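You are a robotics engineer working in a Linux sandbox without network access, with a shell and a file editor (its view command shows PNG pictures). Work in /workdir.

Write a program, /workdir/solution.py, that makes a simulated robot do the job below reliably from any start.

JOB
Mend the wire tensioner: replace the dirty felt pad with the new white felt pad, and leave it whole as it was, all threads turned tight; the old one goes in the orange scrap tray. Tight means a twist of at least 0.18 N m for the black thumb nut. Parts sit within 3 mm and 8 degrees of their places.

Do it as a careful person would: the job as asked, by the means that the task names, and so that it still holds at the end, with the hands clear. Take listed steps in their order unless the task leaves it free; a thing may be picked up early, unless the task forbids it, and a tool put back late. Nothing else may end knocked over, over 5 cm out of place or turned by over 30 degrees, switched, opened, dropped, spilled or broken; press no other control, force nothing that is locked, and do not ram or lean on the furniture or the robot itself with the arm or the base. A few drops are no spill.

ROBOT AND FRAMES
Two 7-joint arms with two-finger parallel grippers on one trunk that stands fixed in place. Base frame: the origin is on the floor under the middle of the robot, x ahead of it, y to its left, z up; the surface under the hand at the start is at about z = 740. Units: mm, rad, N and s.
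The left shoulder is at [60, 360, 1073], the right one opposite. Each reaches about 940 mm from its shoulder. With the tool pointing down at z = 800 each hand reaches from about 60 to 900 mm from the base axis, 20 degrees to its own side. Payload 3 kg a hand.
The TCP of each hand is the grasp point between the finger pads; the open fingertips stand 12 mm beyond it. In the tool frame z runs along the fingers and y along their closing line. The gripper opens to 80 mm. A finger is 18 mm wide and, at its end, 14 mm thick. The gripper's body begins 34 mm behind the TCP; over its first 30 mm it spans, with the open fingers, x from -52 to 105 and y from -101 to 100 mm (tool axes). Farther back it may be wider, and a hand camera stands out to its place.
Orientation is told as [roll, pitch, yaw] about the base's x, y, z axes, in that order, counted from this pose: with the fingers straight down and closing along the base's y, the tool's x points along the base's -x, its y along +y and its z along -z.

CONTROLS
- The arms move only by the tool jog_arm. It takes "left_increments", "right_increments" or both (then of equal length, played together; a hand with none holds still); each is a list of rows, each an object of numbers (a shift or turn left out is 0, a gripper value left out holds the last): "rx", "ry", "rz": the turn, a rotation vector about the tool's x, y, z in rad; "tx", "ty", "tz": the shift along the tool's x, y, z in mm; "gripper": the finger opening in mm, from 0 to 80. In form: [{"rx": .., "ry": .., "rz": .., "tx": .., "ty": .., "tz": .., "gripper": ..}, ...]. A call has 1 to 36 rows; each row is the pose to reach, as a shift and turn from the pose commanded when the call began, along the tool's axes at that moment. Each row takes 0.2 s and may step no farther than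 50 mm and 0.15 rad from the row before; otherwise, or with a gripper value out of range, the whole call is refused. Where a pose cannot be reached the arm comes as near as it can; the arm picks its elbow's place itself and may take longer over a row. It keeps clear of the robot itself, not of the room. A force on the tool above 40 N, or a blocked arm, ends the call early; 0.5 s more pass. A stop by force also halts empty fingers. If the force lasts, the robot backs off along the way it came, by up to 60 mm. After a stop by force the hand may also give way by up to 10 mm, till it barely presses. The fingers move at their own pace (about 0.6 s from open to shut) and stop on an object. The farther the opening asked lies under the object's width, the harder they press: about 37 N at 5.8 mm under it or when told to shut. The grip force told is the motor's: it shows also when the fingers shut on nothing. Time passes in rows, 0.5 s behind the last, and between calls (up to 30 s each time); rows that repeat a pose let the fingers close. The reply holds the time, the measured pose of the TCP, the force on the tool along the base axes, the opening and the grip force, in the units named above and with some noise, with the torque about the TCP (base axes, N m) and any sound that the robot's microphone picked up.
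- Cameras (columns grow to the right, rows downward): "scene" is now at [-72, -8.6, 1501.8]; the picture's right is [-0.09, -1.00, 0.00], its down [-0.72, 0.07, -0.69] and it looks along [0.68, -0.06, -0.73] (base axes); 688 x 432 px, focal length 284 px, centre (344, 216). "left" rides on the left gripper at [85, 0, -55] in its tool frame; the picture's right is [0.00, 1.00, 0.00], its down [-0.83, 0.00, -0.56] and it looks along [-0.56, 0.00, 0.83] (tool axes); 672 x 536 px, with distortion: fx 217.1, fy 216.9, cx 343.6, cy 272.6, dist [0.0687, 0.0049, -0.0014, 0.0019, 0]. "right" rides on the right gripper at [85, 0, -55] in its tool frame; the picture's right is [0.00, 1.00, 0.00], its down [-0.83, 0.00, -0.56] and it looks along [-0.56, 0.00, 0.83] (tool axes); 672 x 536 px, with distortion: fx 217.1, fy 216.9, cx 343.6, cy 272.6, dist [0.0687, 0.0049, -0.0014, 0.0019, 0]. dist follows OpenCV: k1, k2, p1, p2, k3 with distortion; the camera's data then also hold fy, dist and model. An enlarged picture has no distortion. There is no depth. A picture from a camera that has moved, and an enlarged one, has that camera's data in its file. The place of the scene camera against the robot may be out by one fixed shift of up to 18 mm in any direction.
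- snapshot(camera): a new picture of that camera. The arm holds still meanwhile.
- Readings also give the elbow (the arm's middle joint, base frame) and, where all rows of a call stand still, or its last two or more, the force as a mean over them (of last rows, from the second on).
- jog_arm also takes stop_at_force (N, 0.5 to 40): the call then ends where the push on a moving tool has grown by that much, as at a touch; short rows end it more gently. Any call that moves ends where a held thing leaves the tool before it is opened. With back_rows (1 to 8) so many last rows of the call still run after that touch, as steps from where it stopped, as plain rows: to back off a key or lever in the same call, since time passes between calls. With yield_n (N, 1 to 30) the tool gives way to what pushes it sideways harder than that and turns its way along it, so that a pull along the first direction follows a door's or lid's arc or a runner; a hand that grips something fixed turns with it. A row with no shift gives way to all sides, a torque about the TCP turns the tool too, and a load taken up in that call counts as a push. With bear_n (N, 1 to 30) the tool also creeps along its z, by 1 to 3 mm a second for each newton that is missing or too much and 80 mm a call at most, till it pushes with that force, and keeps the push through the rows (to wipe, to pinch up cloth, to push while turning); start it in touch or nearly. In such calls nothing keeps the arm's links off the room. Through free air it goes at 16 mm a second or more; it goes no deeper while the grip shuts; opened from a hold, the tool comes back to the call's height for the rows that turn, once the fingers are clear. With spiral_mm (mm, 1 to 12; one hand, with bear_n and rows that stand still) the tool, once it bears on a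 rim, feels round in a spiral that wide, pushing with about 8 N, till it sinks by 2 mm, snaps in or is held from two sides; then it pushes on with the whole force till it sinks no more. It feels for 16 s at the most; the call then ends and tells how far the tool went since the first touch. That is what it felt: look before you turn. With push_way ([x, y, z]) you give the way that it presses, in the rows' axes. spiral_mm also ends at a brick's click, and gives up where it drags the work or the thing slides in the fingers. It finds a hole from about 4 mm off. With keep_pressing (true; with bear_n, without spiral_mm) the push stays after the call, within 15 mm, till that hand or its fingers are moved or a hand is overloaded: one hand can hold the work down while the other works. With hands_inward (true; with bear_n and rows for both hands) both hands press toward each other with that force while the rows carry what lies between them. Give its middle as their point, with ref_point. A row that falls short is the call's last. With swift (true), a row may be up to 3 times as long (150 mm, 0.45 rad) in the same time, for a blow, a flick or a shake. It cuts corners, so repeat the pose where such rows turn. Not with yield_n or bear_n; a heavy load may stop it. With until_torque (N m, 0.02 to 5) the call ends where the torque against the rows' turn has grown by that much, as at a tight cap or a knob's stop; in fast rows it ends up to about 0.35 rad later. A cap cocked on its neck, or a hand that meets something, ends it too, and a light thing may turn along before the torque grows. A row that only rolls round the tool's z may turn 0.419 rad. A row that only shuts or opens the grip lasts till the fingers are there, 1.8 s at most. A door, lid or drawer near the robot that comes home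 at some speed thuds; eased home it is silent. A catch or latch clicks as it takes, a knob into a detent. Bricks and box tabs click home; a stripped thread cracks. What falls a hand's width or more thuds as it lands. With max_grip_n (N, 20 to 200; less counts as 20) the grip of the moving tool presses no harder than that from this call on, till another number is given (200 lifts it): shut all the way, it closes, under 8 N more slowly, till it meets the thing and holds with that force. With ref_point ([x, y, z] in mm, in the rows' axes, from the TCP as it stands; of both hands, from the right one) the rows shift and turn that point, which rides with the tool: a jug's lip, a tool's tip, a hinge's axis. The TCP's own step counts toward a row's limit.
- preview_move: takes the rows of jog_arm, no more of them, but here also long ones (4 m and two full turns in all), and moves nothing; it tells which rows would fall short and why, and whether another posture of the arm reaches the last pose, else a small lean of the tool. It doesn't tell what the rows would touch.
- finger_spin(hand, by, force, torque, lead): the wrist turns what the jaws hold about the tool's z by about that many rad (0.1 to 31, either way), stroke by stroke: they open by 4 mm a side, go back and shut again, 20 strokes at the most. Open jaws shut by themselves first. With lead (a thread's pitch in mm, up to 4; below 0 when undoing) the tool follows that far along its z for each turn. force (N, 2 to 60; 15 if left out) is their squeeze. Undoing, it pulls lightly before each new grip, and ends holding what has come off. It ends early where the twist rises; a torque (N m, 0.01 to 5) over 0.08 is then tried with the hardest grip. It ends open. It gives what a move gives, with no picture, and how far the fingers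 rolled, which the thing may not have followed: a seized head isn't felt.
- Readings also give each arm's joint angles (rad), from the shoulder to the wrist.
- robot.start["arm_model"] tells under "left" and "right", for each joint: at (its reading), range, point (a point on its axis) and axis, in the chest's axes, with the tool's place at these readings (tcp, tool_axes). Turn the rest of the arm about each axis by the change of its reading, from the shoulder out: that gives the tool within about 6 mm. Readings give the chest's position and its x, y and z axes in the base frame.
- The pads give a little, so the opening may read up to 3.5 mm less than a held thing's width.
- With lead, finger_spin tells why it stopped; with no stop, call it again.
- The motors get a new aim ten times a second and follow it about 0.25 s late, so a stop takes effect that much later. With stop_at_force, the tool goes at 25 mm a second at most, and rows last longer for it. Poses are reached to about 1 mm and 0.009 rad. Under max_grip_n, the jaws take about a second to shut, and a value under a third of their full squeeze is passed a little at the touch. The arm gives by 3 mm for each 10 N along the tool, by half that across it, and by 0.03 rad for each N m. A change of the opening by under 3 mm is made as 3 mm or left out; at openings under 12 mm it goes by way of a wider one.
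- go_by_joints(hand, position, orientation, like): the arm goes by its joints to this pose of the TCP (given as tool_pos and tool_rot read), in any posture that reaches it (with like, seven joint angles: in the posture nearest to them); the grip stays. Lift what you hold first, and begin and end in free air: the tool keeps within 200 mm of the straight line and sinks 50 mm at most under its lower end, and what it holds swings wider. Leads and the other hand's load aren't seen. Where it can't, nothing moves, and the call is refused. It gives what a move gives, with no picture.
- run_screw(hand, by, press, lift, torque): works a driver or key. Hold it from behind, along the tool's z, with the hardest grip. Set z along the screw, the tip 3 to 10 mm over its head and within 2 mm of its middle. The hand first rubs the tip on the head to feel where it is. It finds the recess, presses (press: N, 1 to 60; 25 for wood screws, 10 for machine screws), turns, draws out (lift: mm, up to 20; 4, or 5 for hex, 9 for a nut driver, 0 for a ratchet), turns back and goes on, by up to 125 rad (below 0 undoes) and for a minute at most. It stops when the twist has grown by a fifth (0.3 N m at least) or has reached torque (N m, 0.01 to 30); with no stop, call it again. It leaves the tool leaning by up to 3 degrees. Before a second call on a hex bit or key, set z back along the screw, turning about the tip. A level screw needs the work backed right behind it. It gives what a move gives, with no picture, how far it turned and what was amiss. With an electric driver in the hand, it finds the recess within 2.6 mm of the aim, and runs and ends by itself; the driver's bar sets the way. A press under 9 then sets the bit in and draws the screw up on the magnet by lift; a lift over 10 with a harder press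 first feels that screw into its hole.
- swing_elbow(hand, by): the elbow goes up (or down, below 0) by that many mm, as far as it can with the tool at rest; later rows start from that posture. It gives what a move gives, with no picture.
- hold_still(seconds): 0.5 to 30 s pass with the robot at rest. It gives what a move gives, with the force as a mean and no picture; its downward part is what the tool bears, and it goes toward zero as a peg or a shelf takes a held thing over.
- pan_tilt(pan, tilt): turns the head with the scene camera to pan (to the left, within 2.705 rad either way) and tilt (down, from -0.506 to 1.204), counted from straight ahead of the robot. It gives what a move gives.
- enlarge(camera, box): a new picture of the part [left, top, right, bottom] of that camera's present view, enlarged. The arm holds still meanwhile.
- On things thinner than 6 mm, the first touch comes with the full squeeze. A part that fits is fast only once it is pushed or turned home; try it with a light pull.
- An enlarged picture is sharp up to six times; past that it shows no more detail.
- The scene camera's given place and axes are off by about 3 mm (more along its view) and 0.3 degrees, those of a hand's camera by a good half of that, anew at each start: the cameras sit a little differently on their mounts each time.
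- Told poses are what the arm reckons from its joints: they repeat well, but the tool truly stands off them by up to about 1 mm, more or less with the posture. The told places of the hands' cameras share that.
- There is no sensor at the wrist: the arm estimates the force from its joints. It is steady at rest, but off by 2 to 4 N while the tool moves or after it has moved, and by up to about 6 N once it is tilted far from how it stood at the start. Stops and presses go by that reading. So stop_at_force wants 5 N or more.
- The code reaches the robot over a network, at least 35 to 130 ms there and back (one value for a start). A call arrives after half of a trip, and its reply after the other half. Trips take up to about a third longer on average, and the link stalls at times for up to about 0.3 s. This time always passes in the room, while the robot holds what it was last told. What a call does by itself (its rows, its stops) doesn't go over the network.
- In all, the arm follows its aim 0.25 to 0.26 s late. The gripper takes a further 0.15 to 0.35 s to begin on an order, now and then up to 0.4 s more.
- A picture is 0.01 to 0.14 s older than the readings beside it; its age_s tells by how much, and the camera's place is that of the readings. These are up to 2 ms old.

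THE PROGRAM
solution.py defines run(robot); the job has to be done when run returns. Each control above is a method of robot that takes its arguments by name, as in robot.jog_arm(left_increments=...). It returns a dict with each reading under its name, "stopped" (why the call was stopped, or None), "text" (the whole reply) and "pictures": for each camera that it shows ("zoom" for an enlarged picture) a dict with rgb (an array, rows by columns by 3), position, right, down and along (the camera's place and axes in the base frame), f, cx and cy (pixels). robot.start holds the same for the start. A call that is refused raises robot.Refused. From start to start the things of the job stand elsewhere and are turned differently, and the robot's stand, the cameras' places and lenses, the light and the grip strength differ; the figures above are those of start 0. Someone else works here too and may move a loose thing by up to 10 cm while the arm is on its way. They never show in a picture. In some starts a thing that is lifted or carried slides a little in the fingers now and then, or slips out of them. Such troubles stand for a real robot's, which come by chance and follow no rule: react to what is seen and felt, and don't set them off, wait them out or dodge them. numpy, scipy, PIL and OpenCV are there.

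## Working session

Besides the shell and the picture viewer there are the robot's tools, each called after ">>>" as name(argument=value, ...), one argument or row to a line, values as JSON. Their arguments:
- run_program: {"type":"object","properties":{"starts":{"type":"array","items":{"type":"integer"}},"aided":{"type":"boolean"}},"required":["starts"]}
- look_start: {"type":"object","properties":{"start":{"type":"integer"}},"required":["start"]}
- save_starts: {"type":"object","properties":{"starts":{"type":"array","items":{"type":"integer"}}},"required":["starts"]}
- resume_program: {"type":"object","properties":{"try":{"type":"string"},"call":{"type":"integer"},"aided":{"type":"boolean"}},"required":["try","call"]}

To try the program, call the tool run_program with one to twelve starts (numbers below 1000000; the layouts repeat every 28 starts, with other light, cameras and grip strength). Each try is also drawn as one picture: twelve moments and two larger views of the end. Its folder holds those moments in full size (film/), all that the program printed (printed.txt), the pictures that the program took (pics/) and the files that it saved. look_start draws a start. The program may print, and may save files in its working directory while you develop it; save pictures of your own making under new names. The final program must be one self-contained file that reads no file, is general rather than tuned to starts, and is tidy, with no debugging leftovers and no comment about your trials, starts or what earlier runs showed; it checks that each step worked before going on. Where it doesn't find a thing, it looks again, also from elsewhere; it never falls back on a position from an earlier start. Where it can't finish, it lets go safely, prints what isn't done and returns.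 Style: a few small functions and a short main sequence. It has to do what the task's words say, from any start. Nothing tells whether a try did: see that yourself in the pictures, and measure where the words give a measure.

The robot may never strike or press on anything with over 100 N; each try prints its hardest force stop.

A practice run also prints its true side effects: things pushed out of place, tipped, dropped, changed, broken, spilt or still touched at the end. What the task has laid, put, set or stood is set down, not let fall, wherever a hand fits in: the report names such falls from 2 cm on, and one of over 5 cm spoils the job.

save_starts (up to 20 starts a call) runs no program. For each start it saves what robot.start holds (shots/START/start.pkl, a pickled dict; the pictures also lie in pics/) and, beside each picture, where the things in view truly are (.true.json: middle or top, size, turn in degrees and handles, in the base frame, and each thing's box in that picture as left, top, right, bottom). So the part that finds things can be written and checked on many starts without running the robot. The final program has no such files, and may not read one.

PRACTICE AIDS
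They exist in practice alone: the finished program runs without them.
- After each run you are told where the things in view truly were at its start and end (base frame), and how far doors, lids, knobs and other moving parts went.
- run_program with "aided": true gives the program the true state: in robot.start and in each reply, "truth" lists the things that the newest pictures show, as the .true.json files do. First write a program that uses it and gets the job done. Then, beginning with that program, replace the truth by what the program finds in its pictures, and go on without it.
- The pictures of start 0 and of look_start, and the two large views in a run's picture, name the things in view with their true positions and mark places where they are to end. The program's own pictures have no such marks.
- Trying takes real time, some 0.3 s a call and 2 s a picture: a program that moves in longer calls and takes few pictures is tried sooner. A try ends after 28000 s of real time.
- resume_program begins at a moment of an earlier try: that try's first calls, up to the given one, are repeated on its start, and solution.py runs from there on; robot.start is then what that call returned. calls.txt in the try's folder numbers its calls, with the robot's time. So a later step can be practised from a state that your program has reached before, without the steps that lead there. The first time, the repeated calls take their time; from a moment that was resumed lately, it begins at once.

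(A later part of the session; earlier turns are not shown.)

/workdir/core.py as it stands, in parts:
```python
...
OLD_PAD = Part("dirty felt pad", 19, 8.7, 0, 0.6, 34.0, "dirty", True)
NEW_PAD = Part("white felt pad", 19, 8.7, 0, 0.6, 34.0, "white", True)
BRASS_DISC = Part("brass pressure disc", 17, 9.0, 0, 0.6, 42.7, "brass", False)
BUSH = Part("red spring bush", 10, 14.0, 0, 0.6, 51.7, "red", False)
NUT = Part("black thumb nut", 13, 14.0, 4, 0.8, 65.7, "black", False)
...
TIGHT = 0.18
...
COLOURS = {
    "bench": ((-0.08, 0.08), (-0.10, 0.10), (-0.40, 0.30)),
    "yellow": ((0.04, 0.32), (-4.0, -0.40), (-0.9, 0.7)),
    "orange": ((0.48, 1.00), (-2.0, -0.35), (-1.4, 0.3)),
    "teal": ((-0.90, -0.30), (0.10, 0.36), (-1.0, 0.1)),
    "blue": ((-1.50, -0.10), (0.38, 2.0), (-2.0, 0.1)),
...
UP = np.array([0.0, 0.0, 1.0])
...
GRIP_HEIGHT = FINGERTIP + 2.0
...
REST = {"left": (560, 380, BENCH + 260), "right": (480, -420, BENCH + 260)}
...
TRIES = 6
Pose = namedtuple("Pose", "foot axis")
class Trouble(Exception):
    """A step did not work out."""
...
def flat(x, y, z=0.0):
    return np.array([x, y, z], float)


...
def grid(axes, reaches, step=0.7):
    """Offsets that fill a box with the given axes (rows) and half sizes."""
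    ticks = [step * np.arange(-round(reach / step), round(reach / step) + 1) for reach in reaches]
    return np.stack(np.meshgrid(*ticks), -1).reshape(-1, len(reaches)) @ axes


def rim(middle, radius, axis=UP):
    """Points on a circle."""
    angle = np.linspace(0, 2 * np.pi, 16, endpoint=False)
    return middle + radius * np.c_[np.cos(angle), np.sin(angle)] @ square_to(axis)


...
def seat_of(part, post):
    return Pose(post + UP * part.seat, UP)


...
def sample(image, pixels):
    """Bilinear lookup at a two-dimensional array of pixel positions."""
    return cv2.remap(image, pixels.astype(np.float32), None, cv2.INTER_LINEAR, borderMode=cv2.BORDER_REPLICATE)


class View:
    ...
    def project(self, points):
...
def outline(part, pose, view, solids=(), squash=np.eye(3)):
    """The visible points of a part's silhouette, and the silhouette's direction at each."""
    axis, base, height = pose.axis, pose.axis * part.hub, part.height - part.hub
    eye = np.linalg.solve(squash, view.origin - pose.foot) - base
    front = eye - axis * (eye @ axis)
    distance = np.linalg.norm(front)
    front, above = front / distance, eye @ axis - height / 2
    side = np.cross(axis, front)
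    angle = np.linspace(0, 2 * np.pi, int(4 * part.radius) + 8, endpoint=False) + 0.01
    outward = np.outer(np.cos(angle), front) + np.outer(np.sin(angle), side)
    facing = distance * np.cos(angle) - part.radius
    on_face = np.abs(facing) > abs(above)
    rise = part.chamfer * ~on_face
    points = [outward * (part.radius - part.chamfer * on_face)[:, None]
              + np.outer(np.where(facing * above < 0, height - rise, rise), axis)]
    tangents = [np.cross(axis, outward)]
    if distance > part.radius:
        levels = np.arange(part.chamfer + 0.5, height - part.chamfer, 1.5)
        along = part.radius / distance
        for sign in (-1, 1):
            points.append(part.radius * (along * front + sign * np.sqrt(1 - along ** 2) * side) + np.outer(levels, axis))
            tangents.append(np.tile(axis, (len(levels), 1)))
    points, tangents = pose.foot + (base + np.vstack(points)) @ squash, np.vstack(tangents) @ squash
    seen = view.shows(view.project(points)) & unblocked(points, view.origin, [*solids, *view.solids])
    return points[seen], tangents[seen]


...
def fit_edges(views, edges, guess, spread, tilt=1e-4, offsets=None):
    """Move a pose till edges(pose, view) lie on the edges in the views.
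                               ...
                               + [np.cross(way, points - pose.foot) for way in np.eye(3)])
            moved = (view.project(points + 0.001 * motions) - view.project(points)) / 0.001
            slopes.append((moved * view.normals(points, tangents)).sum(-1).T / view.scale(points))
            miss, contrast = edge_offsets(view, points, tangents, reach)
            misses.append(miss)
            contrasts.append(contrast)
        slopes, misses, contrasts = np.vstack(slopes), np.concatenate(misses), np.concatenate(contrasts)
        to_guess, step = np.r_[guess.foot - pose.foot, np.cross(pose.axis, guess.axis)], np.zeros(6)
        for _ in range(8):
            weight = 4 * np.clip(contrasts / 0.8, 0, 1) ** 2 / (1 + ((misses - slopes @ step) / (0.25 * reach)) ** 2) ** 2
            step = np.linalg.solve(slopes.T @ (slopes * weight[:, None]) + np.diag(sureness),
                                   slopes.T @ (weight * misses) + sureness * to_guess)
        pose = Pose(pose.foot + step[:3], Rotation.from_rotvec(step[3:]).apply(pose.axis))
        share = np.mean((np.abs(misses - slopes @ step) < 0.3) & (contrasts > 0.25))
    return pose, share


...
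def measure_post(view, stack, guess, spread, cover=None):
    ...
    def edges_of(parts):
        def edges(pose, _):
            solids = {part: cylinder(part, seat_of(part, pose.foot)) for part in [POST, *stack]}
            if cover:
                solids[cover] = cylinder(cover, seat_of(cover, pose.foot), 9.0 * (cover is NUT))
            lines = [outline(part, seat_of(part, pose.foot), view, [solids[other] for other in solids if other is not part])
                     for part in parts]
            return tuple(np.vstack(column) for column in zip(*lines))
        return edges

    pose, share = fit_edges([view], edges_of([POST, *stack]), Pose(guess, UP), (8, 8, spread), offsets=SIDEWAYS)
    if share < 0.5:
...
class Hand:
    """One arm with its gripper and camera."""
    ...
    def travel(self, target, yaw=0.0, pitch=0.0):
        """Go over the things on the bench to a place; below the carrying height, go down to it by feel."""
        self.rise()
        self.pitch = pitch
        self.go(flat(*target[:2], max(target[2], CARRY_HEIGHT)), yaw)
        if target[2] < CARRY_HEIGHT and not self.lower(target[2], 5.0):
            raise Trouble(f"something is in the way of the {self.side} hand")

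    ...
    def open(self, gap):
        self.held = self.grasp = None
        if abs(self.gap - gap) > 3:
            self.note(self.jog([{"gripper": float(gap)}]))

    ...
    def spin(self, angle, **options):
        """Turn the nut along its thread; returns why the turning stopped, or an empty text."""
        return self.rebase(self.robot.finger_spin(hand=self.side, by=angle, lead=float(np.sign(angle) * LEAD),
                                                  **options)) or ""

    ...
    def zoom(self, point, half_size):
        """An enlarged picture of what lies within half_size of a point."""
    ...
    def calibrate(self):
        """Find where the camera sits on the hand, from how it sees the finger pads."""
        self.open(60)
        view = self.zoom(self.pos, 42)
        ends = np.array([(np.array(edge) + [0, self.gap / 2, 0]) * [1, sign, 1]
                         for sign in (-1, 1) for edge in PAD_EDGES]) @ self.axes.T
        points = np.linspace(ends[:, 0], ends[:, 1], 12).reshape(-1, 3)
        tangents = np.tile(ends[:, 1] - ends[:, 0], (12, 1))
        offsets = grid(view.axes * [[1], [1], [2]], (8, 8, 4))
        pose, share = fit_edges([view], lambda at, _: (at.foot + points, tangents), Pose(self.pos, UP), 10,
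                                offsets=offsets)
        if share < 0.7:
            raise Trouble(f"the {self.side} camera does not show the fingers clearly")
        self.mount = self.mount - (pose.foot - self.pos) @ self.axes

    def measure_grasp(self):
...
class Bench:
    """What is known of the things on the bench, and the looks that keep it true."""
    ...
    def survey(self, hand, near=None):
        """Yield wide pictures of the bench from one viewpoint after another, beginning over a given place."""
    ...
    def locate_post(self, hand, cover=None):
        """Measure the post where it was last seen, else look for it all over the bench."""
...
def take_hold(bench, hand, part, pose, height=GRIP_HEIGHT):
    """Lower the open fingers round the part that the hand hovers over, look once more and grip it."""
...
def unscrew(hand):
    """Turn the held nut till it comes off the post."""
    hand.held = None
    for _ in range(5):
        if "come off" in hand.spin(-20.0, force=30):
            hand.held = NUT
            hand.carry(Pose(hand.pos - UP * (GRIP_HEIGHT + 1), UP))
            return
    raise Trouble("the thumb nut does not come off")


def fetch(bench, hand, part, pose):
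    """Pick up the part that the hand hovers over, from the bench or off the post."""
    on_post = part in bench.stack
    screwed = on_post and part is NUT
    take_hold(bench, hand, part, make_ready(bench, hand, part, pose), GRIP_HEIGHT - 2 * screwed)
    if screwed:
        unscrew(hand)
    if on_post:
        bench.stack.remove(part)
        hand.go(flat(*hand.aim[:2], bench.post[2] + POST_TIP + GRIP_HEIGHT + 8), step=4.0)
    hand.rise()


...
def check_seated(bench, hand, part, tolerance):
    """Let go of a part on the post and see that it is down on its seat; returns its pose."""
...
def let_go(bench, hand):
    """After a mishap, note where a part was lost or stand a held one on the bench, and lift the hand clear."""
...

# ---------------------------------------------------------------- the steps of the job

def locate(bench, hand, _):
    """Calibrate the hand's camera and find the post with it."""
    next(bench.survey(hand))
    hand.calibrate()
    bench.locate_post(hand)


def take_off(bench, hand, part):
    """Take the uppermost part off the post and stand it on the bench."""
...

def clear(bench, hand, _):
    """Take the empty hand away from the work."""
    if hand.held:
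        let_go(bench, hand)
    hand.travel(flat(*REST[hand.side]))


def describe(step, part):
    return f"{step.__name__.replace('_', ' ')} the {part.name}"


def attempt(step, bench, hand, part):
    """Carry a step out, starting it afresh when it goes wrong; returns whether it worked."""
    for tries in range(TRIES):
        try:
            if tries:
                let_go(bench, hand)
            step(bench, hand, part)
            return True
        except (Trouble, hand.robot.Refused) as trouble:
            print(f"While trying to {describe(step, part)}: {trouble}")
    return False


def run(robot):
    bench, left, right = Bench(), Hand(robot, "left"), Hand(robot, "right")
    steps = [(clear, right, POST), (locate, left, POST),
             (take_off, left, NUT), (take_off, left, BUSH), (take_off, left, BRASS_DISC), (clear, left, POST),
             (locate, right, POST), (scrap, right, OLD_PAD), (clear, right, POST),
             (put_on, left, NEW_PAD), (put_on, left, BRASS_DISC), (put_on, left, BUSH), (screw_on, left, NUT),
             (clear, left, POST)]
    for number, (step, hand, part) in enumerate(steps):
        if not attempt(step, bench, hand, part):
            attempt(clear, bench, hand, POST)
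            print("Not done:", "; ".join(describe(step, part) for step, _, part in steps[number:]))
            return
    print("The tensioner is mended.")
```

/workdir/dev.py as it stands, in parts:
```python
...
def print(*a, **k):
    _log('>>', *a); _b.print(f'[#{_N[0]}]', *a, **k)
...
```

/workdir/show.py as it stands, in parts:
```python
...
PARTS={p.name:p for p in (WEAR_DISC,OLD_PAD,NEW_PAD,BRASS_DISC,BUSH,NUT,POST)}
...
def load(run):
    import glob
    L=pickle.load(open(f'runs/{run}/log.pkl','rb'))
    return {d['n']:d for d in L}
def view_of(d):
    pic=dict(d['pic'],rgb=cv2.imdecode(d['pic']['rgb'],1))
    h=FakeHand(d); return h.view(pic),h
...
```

View /workdir/pics/m.png

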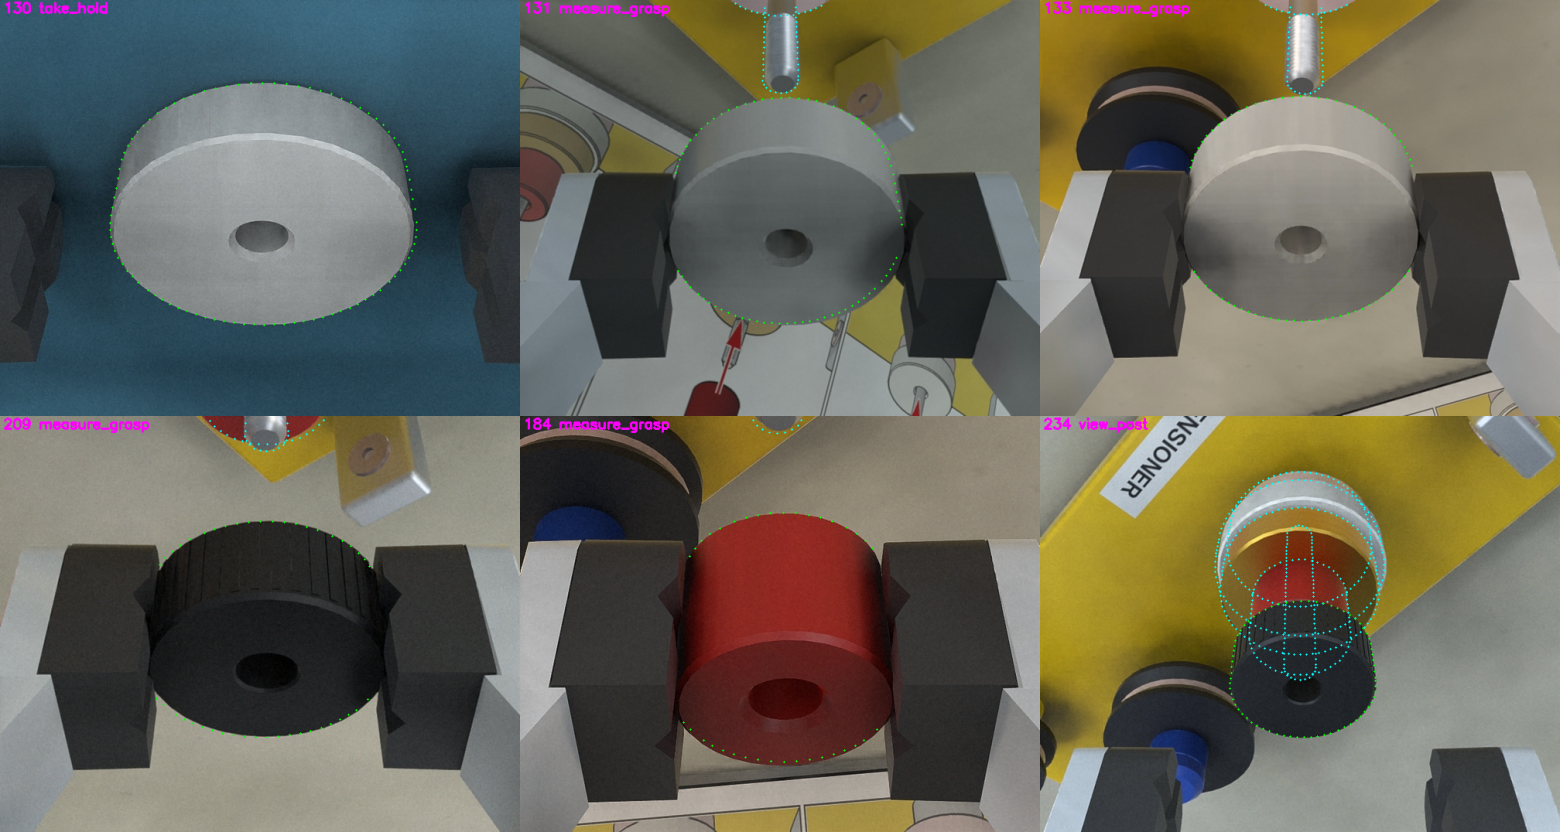

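```bash
cd /workdir; cat > colstat.py <<'E'
import glob,pickle,sys,collections
from show import *
D=collections.defaultdict(list)
for f in sorted(glob.glob('runs/0[12]*/log.pkl')):
    if f[5:8]<'013': continue
    for d in pickle.load(open(f,'rb')):
        fits=[x for x in d.get('fits',[]) if x[0]!='post' and x[4]]
        if not fits or d.get('bench') is None: continue
        v,h=view_of(d)
        for x in fits[-1:]:
            part=PARTS[x[0]]; top=x[1]+x[2]*part.height
            face=np.array([rim(top,part.radius*s,x[2]) for s in (.6,.7,.8)])
            c=np.log((sample(v.rgb,v.project(face))+4)/(v.bench_colour+4)).reshape(-1,3)
            D[part.colour,d['who'][1]].append((*np.median(np.c_[c[:,0]-c[:,1],c[:,2]-c[:,1],c[:,1]],0),f[5:-8],d['n']))
pickle.dump(dict(D),open('colstat.pkl','wb'))
for k in sorted(D):
    a=np.array([r[:3] for r in D[k]]); print(k,len(a),'min',a.min(0).round(2),'max',a.max(0).round(2),COLOURS[k[0]])
E
python3 colstat.py
```

```text
('black', 'examine') 14 min [-0.04  0.03 -1.29] max [ 0.01  0.14 -0.88] ((-0.2, 0.12), (-0.12, 0.35), (-2.5, -0.55))
('black', 'find_at') 78 min [-0.09  0.09 -1.47] max [ 0.01  0.16 -1.06] ((-0.2, 0.12), (-0.12, 0.35), (-2.5, -0.55))
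('black', 'measure_grasp') 29 min [-0.09  0.07 -1.57] max [ 0.01  0.16 -1.25] ((-0.2, 0.12), (-0.12, 0.35), (-2.5, -0.55))
('black', 'sightings') 1 min [-0.05  0.12 -1.02] max [-0.05  0.12 -1.02] ((-0.2, 0.12), (-0.12, 0.35), (-2.5, -0.55))
('black', 'take_hold') 122 min [-0.09  0.01 -1.43] max [ 0.03  0.14 -1.03] ((-0.2, 0.12), (-0.12, 0.35), (-2.5, -0.55))
('black', 'view_post') 97 min [-0.1   0.09 -1.44] max [-0.04  0.17 -1.01] ((-0.2, 0.12), (-0.12, 0.35), (-2.5, -0.55))
('brass', 'examine') 4 min [ 0.2  -0.87 -0.75] max [ 0.2  -0.79 -0.56] ((0.08, 0.6), (-2.5, -0.25), (-1.0, 0.9))
('brass', 'find_at') 68 min [ 0.18 -0.95 -0.78] max [ 0.22 -0.8  -0.18] ((0.08, 0.6), (-2.5, -0.25), (-1.0, 0.9))
('brass', 'measure_grasp') 29 min [ 0.18 -0.85 -0.66] max [ 0.22 -0.72 -0.37] ((0.08, 0.6), (-2.5, -0.25), (-1.0, 0.9))
('brass', 'sightings') 3 min [ 0.19 -0.85 -0.1 ] max [ 0.21 -0.81  0.15] ((0.08, 0.6), (-2.5, -0.25), (-1.0, 0.9))
('brass', 'take_hold') 65 min [ 0.19 -0.87 -0.62] max [ 0.25 -0.72 -0.18] ((0.08, 0.6), (-2.5, -0.25), (-1.0, 0.9))
('brass', 'view_post') 62 min [ 0.19 -0.95 -0.77] max [ 0.22 -0.8  -0.19] ((0.08, 0.6), (-2.5, -0.25), (-1.0, 0.9))
('dirty', 'find_at') 30 min [ 0.01  0.01 -1.05] max [ 0.06  0.06 -0.75] ((-0.1, 0.12), (-0.15, 0.2), (-1.5, -0.4))
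('dirty', 'take_hold') 30 min [-0.    0.   -1.26] max [ 0.07  0.06 -0.98] ((-0.1, 0.12), (-0.15, 0.2), (-1.5, -0.4))
('dirty', 'view_post') 30 min [ 0.01  0.01 -0.98] max [ 0.06  0.06 -0.67] ((-0.1, 0.12), (-0.15, 0.2), (-1.5, -0.4))
('red', 'examine') 14 min [ 0.75 -0.06 -1.45] max [ 1.38  0.07 -0.87] ((0.4, 2.0), (-0.33, 0.35), (-2.2, -0.1))
('red', 'find_at') 73 min [ 1.22 -0.05 -1.48] max [ 1.36  0.03 -1.14] ((0.4, 2.0), (-0.33, 0.35), (-2.2, -0.1))
('red', 'measure_grasp') 29 min [ 0.64  0.01 -1.4 ] max [ 0.93  0.11 -1.16] ((0.4, 2.0), (-0.33, 0.35), (-2.2, -0.1))
('red', 'take_hold') 65 min [ 0.63 -0.06 -1.42] max [ 0.97  0.09 -1.02] ((0.4, 2.0), (-0.33, 0.35), (-2.2, -0.1))
('red', 'view_post') 62 min [ 1.08 -0.01 -1.45] max [ 1.3   0.07 -0.93] ((0.4, 2.0), (-0.33, 0.35), (-2.2, -0.1))
('white', 'examine') 24 min [-0.03  0.05  0.12] max [-0.01  0.07  0.44] ((-0.09, 0.05), (-0.05, 0.18), (-0.15, 1.0))
('white', 'find_at') 41 min [-0.03  0.05  0.06] max [-0.    0.08  0.37] ((-0.09, 0.05), (-0.05, 0.18), (-0.15, 1.0))
('white', 'measure_grasp') 29 min [-0.03  0.05 -0.37] max [-0.01  0.09  0.04] ((-0.09, 0.05), (-0.05, 0.18), (-0.15, 1.0))
('white', 'sightings') 28 min [-0.03  0.05  0.36] max [-0.    0.07  0.59] ((-0.09, 0.05), (-0.05, 0.18), (-0.15, 1.0))
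('white', 'take_hold') 34 min [-0.04  0.04 -0.24] max [0.   0.08 0.06] ((-0.09, 0.05), (-0.05, 0.18), (-0.15, 1.0))
('white', 'view_post') 29 min [-0.03  0.06  0.13] max [-0.01  0.09  0.43] ((-0.09, 0.05), (-0.05, 0.18), (-0.15, 1.0))
```

```bash
cd /workdir; grep -h "post n. NO" runs/01[3-9]*/log.txt runs/02*/log.txt | grep -o "n. NO\|share [0-9.]*" | paste - - | sort | uniq -c; grep -h "part .* NO" runs/01[3-9]*/log.txt runs/02*/log.txt | sed -E 's/ +part (\w+).*share ([0-9.]+) col ([0-9.]+).*/\2 \1 \3/' | sort | tr '\n' ';'; awk 'length>120{print FILENAME": "FNR": "length}' core.py
```

```text
      1 n2 NO	share 0.44
      2 n2 NO	share 0.45
      1 n2 NO	share 0.47
0.00 brass 0.00;0.00 brass 0.00;0.00 red 0.00;0.00 red 0.00;0.00 white 0.00;0.03 brass 0.46;0.03 brass 0.46;0.03 white 0.06;0.03 white 0.06;0.04 black 0.00;0.04 white 0.43;0.04 white 0.90;0.05 red 0.00;0.05 red 0.00;0.05 red 0.00;0.05 white 0.00;0.05 white 0.06;0.07 red 0.00;0.07 white 0.06;0.08 red 0.00;0.09 brass 0.14;0.09 red 1.00;0.10 black 0.35;0.10 red 0.00;0.10 red 0.00;0.11 white 1.00;0.12 black 0.00;0.12 black 0.08;0.12 black 0.38;0.14 black 0.07;0.14 black 0.07;0.14 black 0.08;0.14 brass 0.69;0.15 black 0.06;0.15 black 0.08;0.15 black 0.12;0.15 brass 1.00;0.16 black 0.68;0.16 brass 0.94;0.16 white 0.74;0.17 black 0.01;0.17 brass 0.89;0.17 white 0.93;0.18 black 0.12;0.19 black 0.00;0.19 black 0.00;0.19 black 0.64;0.19 black 0.71;0.19 brass 0.65;0.20 brass 0.85;0.20 brass 0.92;0.20 white 0.00;0.20 white 1.00;0.21 black 0.00;0.21 black 0.08;0.21 black 0.71;0.21 black 0.71;0.21 brass 1.00;0.21 brass 1.00;0.21 red 0.00;0.22 black 0.19;0.22 black 0.71;0.22 brass 1.00;0.24 black 0.00;0.24 black 0.71;0.24 black 0.71;0.24 black 0.71;0.24 black 0.75;0.24 black 0.97;0.24 black 0.97;0.25 black 0.00;0.25 black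 0.15;0.25 black 0.17;0.25 black 0.17;0.25 black 0.71;0.25 black 0.75;0.25 black 0.75;0.25 black 0.97;0.26 black 0.18;0.26 black 0.58;0.26 black 0.68;0.26 black 0.85;0.26 black 0.94;0.26 black 0.96;0.26 white 1.00;0.27 brass 0.06;0.28 black 0.19;0.28 black 0.33;0.28 black 0.58;0.29 black 0.18;0.29 black 0.24;0.29 black 0.32;0.29 black 0.94;0.30 black 0.40;0.30 brass 1.00;0.31 black 0.33;0.31 black 0.71;0.31 black 0.72;0.32 black 0.21;0.32 black 0.97;0.33 black 0.17;0.33 black 0.18;0.33 black 0.29;0.33 black 0.29;0.33 black 0.71;0.33 black 1.00;0.35 black 0.21;0.35 black 0.36;0.35 black 0.44;0.35 black 1.00;0.35 white 1.00;0.36 black 0.71;0.36 red 1.00;0.38 black 0.18;0.38 black 0.29;0.38 black 0.29;0.38 black 0.31;0.38 black 0.96;0.38 black 0.99;0.38 black 1.00;0.38 brass 1.00;0.39 black 0.94;0.39 black 0.99;0.39 black 1.00;0.39 white 1.00;0.40 black 0.93;0.42 black 0.92;0.42 black 0.94;0.42 red 1.00;0.43 black 0.62;0.43 white 1.00;0.44 black 1.00;0.46 white 0.85;0.47 brass 1.00;0.48 white 1.00;0.53 brass 1.00;0.54 black 1.00;0.54 black 1.00;0.66 white 0.00;0.69 black 1.00;0.85 white 0.00;0.94 white 0.06;0.95 white 0.00;0.97 white 0.00;1.00 white 0.11;core.py: 288: 121
core.py: 345: 122
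core.py: 397: 124
```

```bash
cd /workdir; grep -H "post n. NO" runs/01[3-9]*/log.txt runs/02*/log.txt | cut -c1-200; grep -H -E "part white.* NO.*share (0.[6-9]|1.0)" runs/01[3-9]*/log.txt runs/02*/log.txt | cut -c1-170
```

```text
runs/020_start13/log.txt:     post n2 NO [688.49 -91.67 740.59] d[ 3.65 -0.64  0.59] share 0.45  TRUE [685.0, -91.0, 770.0] tilt 0 z[766.0, 774.0]
runs/020_start13/log.txt:     post n2 NO [685.7  -91.24 739.54] d[ 0.36 -0.07 -0.46] share 0.44  TRUE [685.0, -91.0, 770.0] tilt 0 z[766.0, 774.0]
runs/020_start13/log.txt:     post n2 NO [685.54 -91.13 739.66] d[ 0.34 -0.56 -0.34] share 0.47  TRUE [685.0, -91.0, 770.0] tilt 0 z[766.0, 774.0]
runs/020_start13/log.txt:     post n2 NO [685.44 -91.28 739.79] d[ 1.05  0.58 -0.21] share 0.45  TRUE [685.0, -91.0, 770.0] tilt 0 z[766.0, 774.0]
runs/013_start0/log.txt:     part white felt pad NO [641.   258.3  745.68] d[-0.01  0.25  0.02] tilt 0.0 share 1.00 col 0.11 TRUE [641.0, 258.0, 750.0] tilt 0 z[746.0, 75
runs/013_start0/log.txt:     part white felt pad NO [603.66  95.1  836.51] d[ 1.63 -2.8   0.46] tilt 9.7 share 0.66 col 0.00 TRUE [602.0, 98.0, 841.0] tilt 1 z[836.0, 846
runs/013_start0/log.txt:     part white felt pad NO [489.94 243.86 739.74] d[ 0.24 -0.02  0.08] tilt 0.0 share 0.85 col 0.00 TRUE [490.0, 244.0, 744.0] tilt 0 z[740.0, 74
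runs/013_start0/log.txt:     part white felt pad NO [489.68 243.75 739.86] d[ 0.13 -0.11  0.03] tilt 0.0 share 0.95 col 0.00 TRUE [490.0, 244.0, 744.0] tilt 0 z[740.0, 74
runs/013_start0/log.txt:     part white felt pad NO [489.88 243.81 739.81] d[ 0.2  -0.13  0.06] tilt 0.0 share 0.94 col 0.06 TRUE [490.0, 244.0, 744.0] tilt 0 z[740.0, 74
runs/013_start0/log.txt:     part white felt pad NO [489.68 243.97 739.68] d[-0.37 -0.03  0.02] tilt 0.0 share 0.97 col 0.00 TRUE [490.0, 244.0, 744.0] tilt 0 z[740.0, 74
```

```bash
cd /workdir; cp core.py core_v2.py; python3 - <<'E'
s=open('core.py').read()
def rep(a,b):
    global s
    assert s.count(a)==1,(s.count(a),a)
    s=s.replace(a,b)
rep('''        along = part.radius / distance
        for sign in (-1, 1):
            points.append(part.radius * (along * front + sign * np.sqrt(1 - along ** 2) * side) + np.outer(levels, axis))
''','''        graze = np.arccos(part.radius / distance)
        for sign in (-1, 1):
            points.append(part.radius * (np.cos(graze) * front + sign * np.sin(graze) * side) + np.outer(levels, axis))
''')
rep('''        for _ in range(8):
            weight = 4 * np.clip(contrasts / 0.8, 0, 1) ** 2 / (1 + ((misses - slopes @ step) / (0.25 * reach)) ** 2) ** 2
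''','''        trust = 4 * np.clip(contrasts / 0.8, 0, 1) ** 2
        for _ in range(8):
            weight = trust / (1 + ((misses - slopes @ step) / (0.25 * reach)) ** 2) ** 2
''')
rep('''            lines = [outline(part, seat_of(part, pose.foot), view, [solids[other] for other in solids if other is not part])
                     for part in parts]
''','''            lines = [outline(part, seat_of(part, pose.foot), view,
                             [solid for other, solid in solids.items() if other is not part]) for part in parts]
''')
rep('''        """Find where the camera sits on the hand, from how it sees the finger pads."""
        self.open(60)
        view = self.zoom(self.pos, 42)
''','''        """Find where the camera sits on the hand, from how it sees the finger pads; returns whether that worked."""
        self.open(60)
        view, closing = self.zoom(self.pos, 42), self.axes[:, 1]
''')
rep('''        offsets = grid(view.axes * [[1], [1], [2]], (8, 8, 4))
        pose, share = fit_edges([view], lambda at, _: (at.foot + points, tangents), Pose(self.pos, UP), 10,
                                offsets=offsets)
        if share < 0.7:
            raise Trouble(f"the {self.side} camera does not show the fingers clearly")
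        self.mount = self.mount - (pose.foot - self.pos) @ self.axes
''','''
        def edges(pose, _):
            return pose.foot + Rotation.from_rotvec(np.cross(closing, pose.axis)).apply(points), tangents

        offsets = grid(view.axes * [[1], [1], [2]], (8, 8, 4))
        pose, share = fit_edges([view], edges, Pose(self.pos, closing), 10, 0.012, offsets)
        if share > 0.6:
            self.mount = self.mount - (pose.foot - self.pos) @ self.axes
        return share > 0.6
''')
rep('''def fetch(bench, hand, part, pose):''','''def run_down(hand):
    """Turn the held nut down the post till it meets the stack."""
    hand.held = None
    for _ in range(4):
        if "twist" in hand.spin(20.0, force=25, torque=0.12):
            return


def tighten(hand):
    """Twist the held nut well past tight and three times over, since the arm feels the twist only roughly."""
    hand.held, stops = None, 0
    for factor in (1.75, 1.75, 1.75, 1.6, 1.5, 1.5):
        stops += "twist" in hand.spin(1.0, force=60, torque=factor * TIGHT)
        if stops == 3:
            return
    raise Trouble("the thumb nut is not tight")


def fetch(bench, hand, part, pose):''')
rep('''    hand.held = None
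    for _ in range(4):
        if "twist" in hand.spin(20.0, force=25, torque=0.12):
            break
    take_hold(bench, hand, part, check_seated(bench, hand, part, 2.5), GRIP_HEIGHT - 4)
    hand.held = None
    if not any("twist" in hand.spin(1.5, force=60, torque=TIGHT * factor) for factor in (1.45, 1.25, 1.1)):
        raise Trouble("the thumb nut is not tight")
    check_seated''','''    run_down(hand)
    take_hold(bench, hand, part, check_seated(bench, hand, part, 2.5), GRIP_HEIGHT - 4)
    tighten(hand)
    check_seated''')
rep('''def locate(bench, hand, _):
    """Calibrate the hand's camera and find the post with it."""
    next(bench.survey(hand))
    hand.calibrate()
    bench.locate_post(hand)


''','')
rep('''# ---------------------------------------------------------------- the steps of the job
''','''def withdraw(bench, hand):
    """Take a hand away from the work, empty."""
    if hand.held:
        let_go(bench, hand)
    if np.linalg.norm(hand.pos - REST[hand.side]) > 5:
        hand.travel(flat(*REST[hand.side]))


def take_over(bench, hand, other):
    """Make room for a hand; before its first work, calibrate its camera and find the post with it."""
    withdraw(bench, other)
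    if hand not in bench.post_level:
        if not any(hand.calibrate() for _ in bench.survey(hand)):
            raise Trouble(f"the {hand.side} camera does not show the fingers clearly")
        bench.locate_post(hand)


# ---------------------------------------------------------------- the steps of the job
''')
s=s[:s.index('def clear(bench, hand, _):')]+'''def describe(step, part):
    return f"{step.__name__.replace('_', ' ')} the {part.name}"


def attempt(action, bench, hand, *details):
    """Carry an action out, starting it afresh when it goes wrong; returns whether it worked."""
    for tries in range(TRIES):
        try:
            if tries:
                let_go(bench, hand)
            action(bench, hand, *details)
            return True
        except (Trouble, hand.robot.Refused) as trouble:
            print(f"Setback: {trouble}")
    return False


def run(robot):
    bench, left, right = Bench(), Hand(robot, "left"), Hand(robot, "right")
    other = {left: right, right: left}
    steps = [(take_off, left, NUT), (take_off, left, BUSH), (take_off, left, BRASS_DISC), (scrap, right, OLD_PAD),
             (put_on, left, NEW_PAD), (put_on, left, BRASS_DISC), (put_on, left, BUSH), (screw_on, left, NUT)]
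    undone = []
    for step, hand, part in steps:
        if undone or not (attempt(take_over, bench, hand, other[hand]) and attempt(step, bench, hand, part)):
            undone.append(describe(step, part))
    undone += [f"clear the {hand.side} hand" for hand in other if not attempt(withdraw, bench, hand)]
    print("Not done: " + "; ".join(undone) if undone else "The tensioner is mended.")
'''
open('core.py','w').write(s)
E
awk 'length>120{print FILENAME": "FNR": "length}' core.py; python3 -m pyflakes core.py 2>&1 | head; sed -n '/^def let_go/,$p' core.py | head -40; cat core.py dev.py > solution.py
```

```text
python3.13: No module named pyflakes
def let_go(bench, hand):
    """After a mishap, note where a part was lost or stand a held one on the bench, and lift the hand clear."""
    if hand.lost:
        bench.places[hand.lost], hand.lost = Pose(flat(*hand.pos[:2], BENCH), UP), None
    if hand.held:
        hand.rise()
        set_down(bench, hand, bench.free_spot(hand, hand.held))
    hand.open(max(hand.gap, 44))
    hand.rise()


def withdraw(bench, hand):
    """Take a hand away from the work, empty."""
    if hand.held:
        let_go(bench, hand)
    if np.linalg.norm(hand.pos - REST[hand.side]) > 5:
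        hand.travel(flat(*REST[hand.side]))


def take_over(bench, hand, other):
    """Make room for a hand; before its first work, calibrate its camera and find the post with it."""
    withdraw(bench, other)
    if hand not in bench.post_level:
        if not any(hand.calibrate() for _ in bench.survey(hand)):
            raise Trouble(f"the {hand.side} camera does not show the fingers clearly")
        bench.locate_post(hand)


# ---------------------------------------------------------------- the steps of the job

def take_off(bench, hand, part):
    """Take the uppermost part off the post and stand it on the bench."""
    spot = bench.free_spot(hand, part)
    pose = bench.find(hand, part)
    if part in bench.stack:
        fetch(bench, hand, part, pose)
        set_down(bench, hand, spot)
        pose = bench.find(hand, part)
    make_ready(bench, hand, part, pose)
    if part in bench.stack:
```

```bash
cd /workdir; python3 - <<'E'
s=open('core.py').read()
a='''    if hand.held:
        let_go(bench, hand)
    if np.linalg.norm(hand.pos - REST'''
assert s.count(a)==1
s=s.replace(a,'''    let_go(bench, hand)
    if np.linalg.norm(hand.pos - REST''')
s=s.replace('"""After a mishap, note where a part was lost or stand a held one on the bench, and lift the hand clear."""','"""Note where a part was lost, or stand a held one on the bench; then open the hand and lift it clear."""')
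open('core.py','w').write(s)
E
cat core.py dev.py > solution.py; python3 -c "import solution"; cat summ.py | head -30
```

```text
import json,pickle,glob
import numpy as np
for s in range(28):
    th={}
    for c in ['scene','left','right']:
        for t in json.load(open(f'shots/{s}/pics/000_{c}.true.json'))['things']:
            if 'centre' in t: th.setdefault(t['name'],t)
    st=pickle.load(open(f'shots/{s}/start.pkl','rb'))
    sc=st['pictures']['scene']
    print(s,'L',st['left_tool_pos'],'R',st['right_tool_pos'],st['left_tool_rot'] if any(st['left_tool_rot']) else '',st['right_tool_rot'] if any(st['right_tool_rot']) else '',st.get('head pan, tilt'), st['chest position'][2], 'cam',sc['position'],sc['f'],sc['rgb'].shape, st['pictures']['left']['f'],st['pictures']['left']['rgb'].shape)
    o=''
    for n,k in [('tensioner plate','pl'),('black thumb nut','nut'),('white felt pad','w'),('spares board','b'),('orange scrap tray','tr'),('tensioner leaflet','lf'),('blue work t-shirt','sh')]:
        t=th.get(n)
        if t: o+=f" {k}{[int(v) for v in t['centre']]}@{t.get('yaw')}"
    print('    ',o.replace(', ',','), set(th)-{'tensioner plate','pink wear disc','white felt pad','brass pressure disc','red spring bush','large wire pulley','small wire pulley','black thumb nut','blue axle cap','dirty felt pad','spares board','orange scrap tray','tensioner leaflet','blue work t-shirt'})
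    sizes={n:tuple(t['size']) for n,t in th.items() if 'size' in t}
    if s==0: s0=sizes
    d={n:v for n,v in sizes.items() if s0.get(n)!=v}
    if d: print('     diff',d)
```

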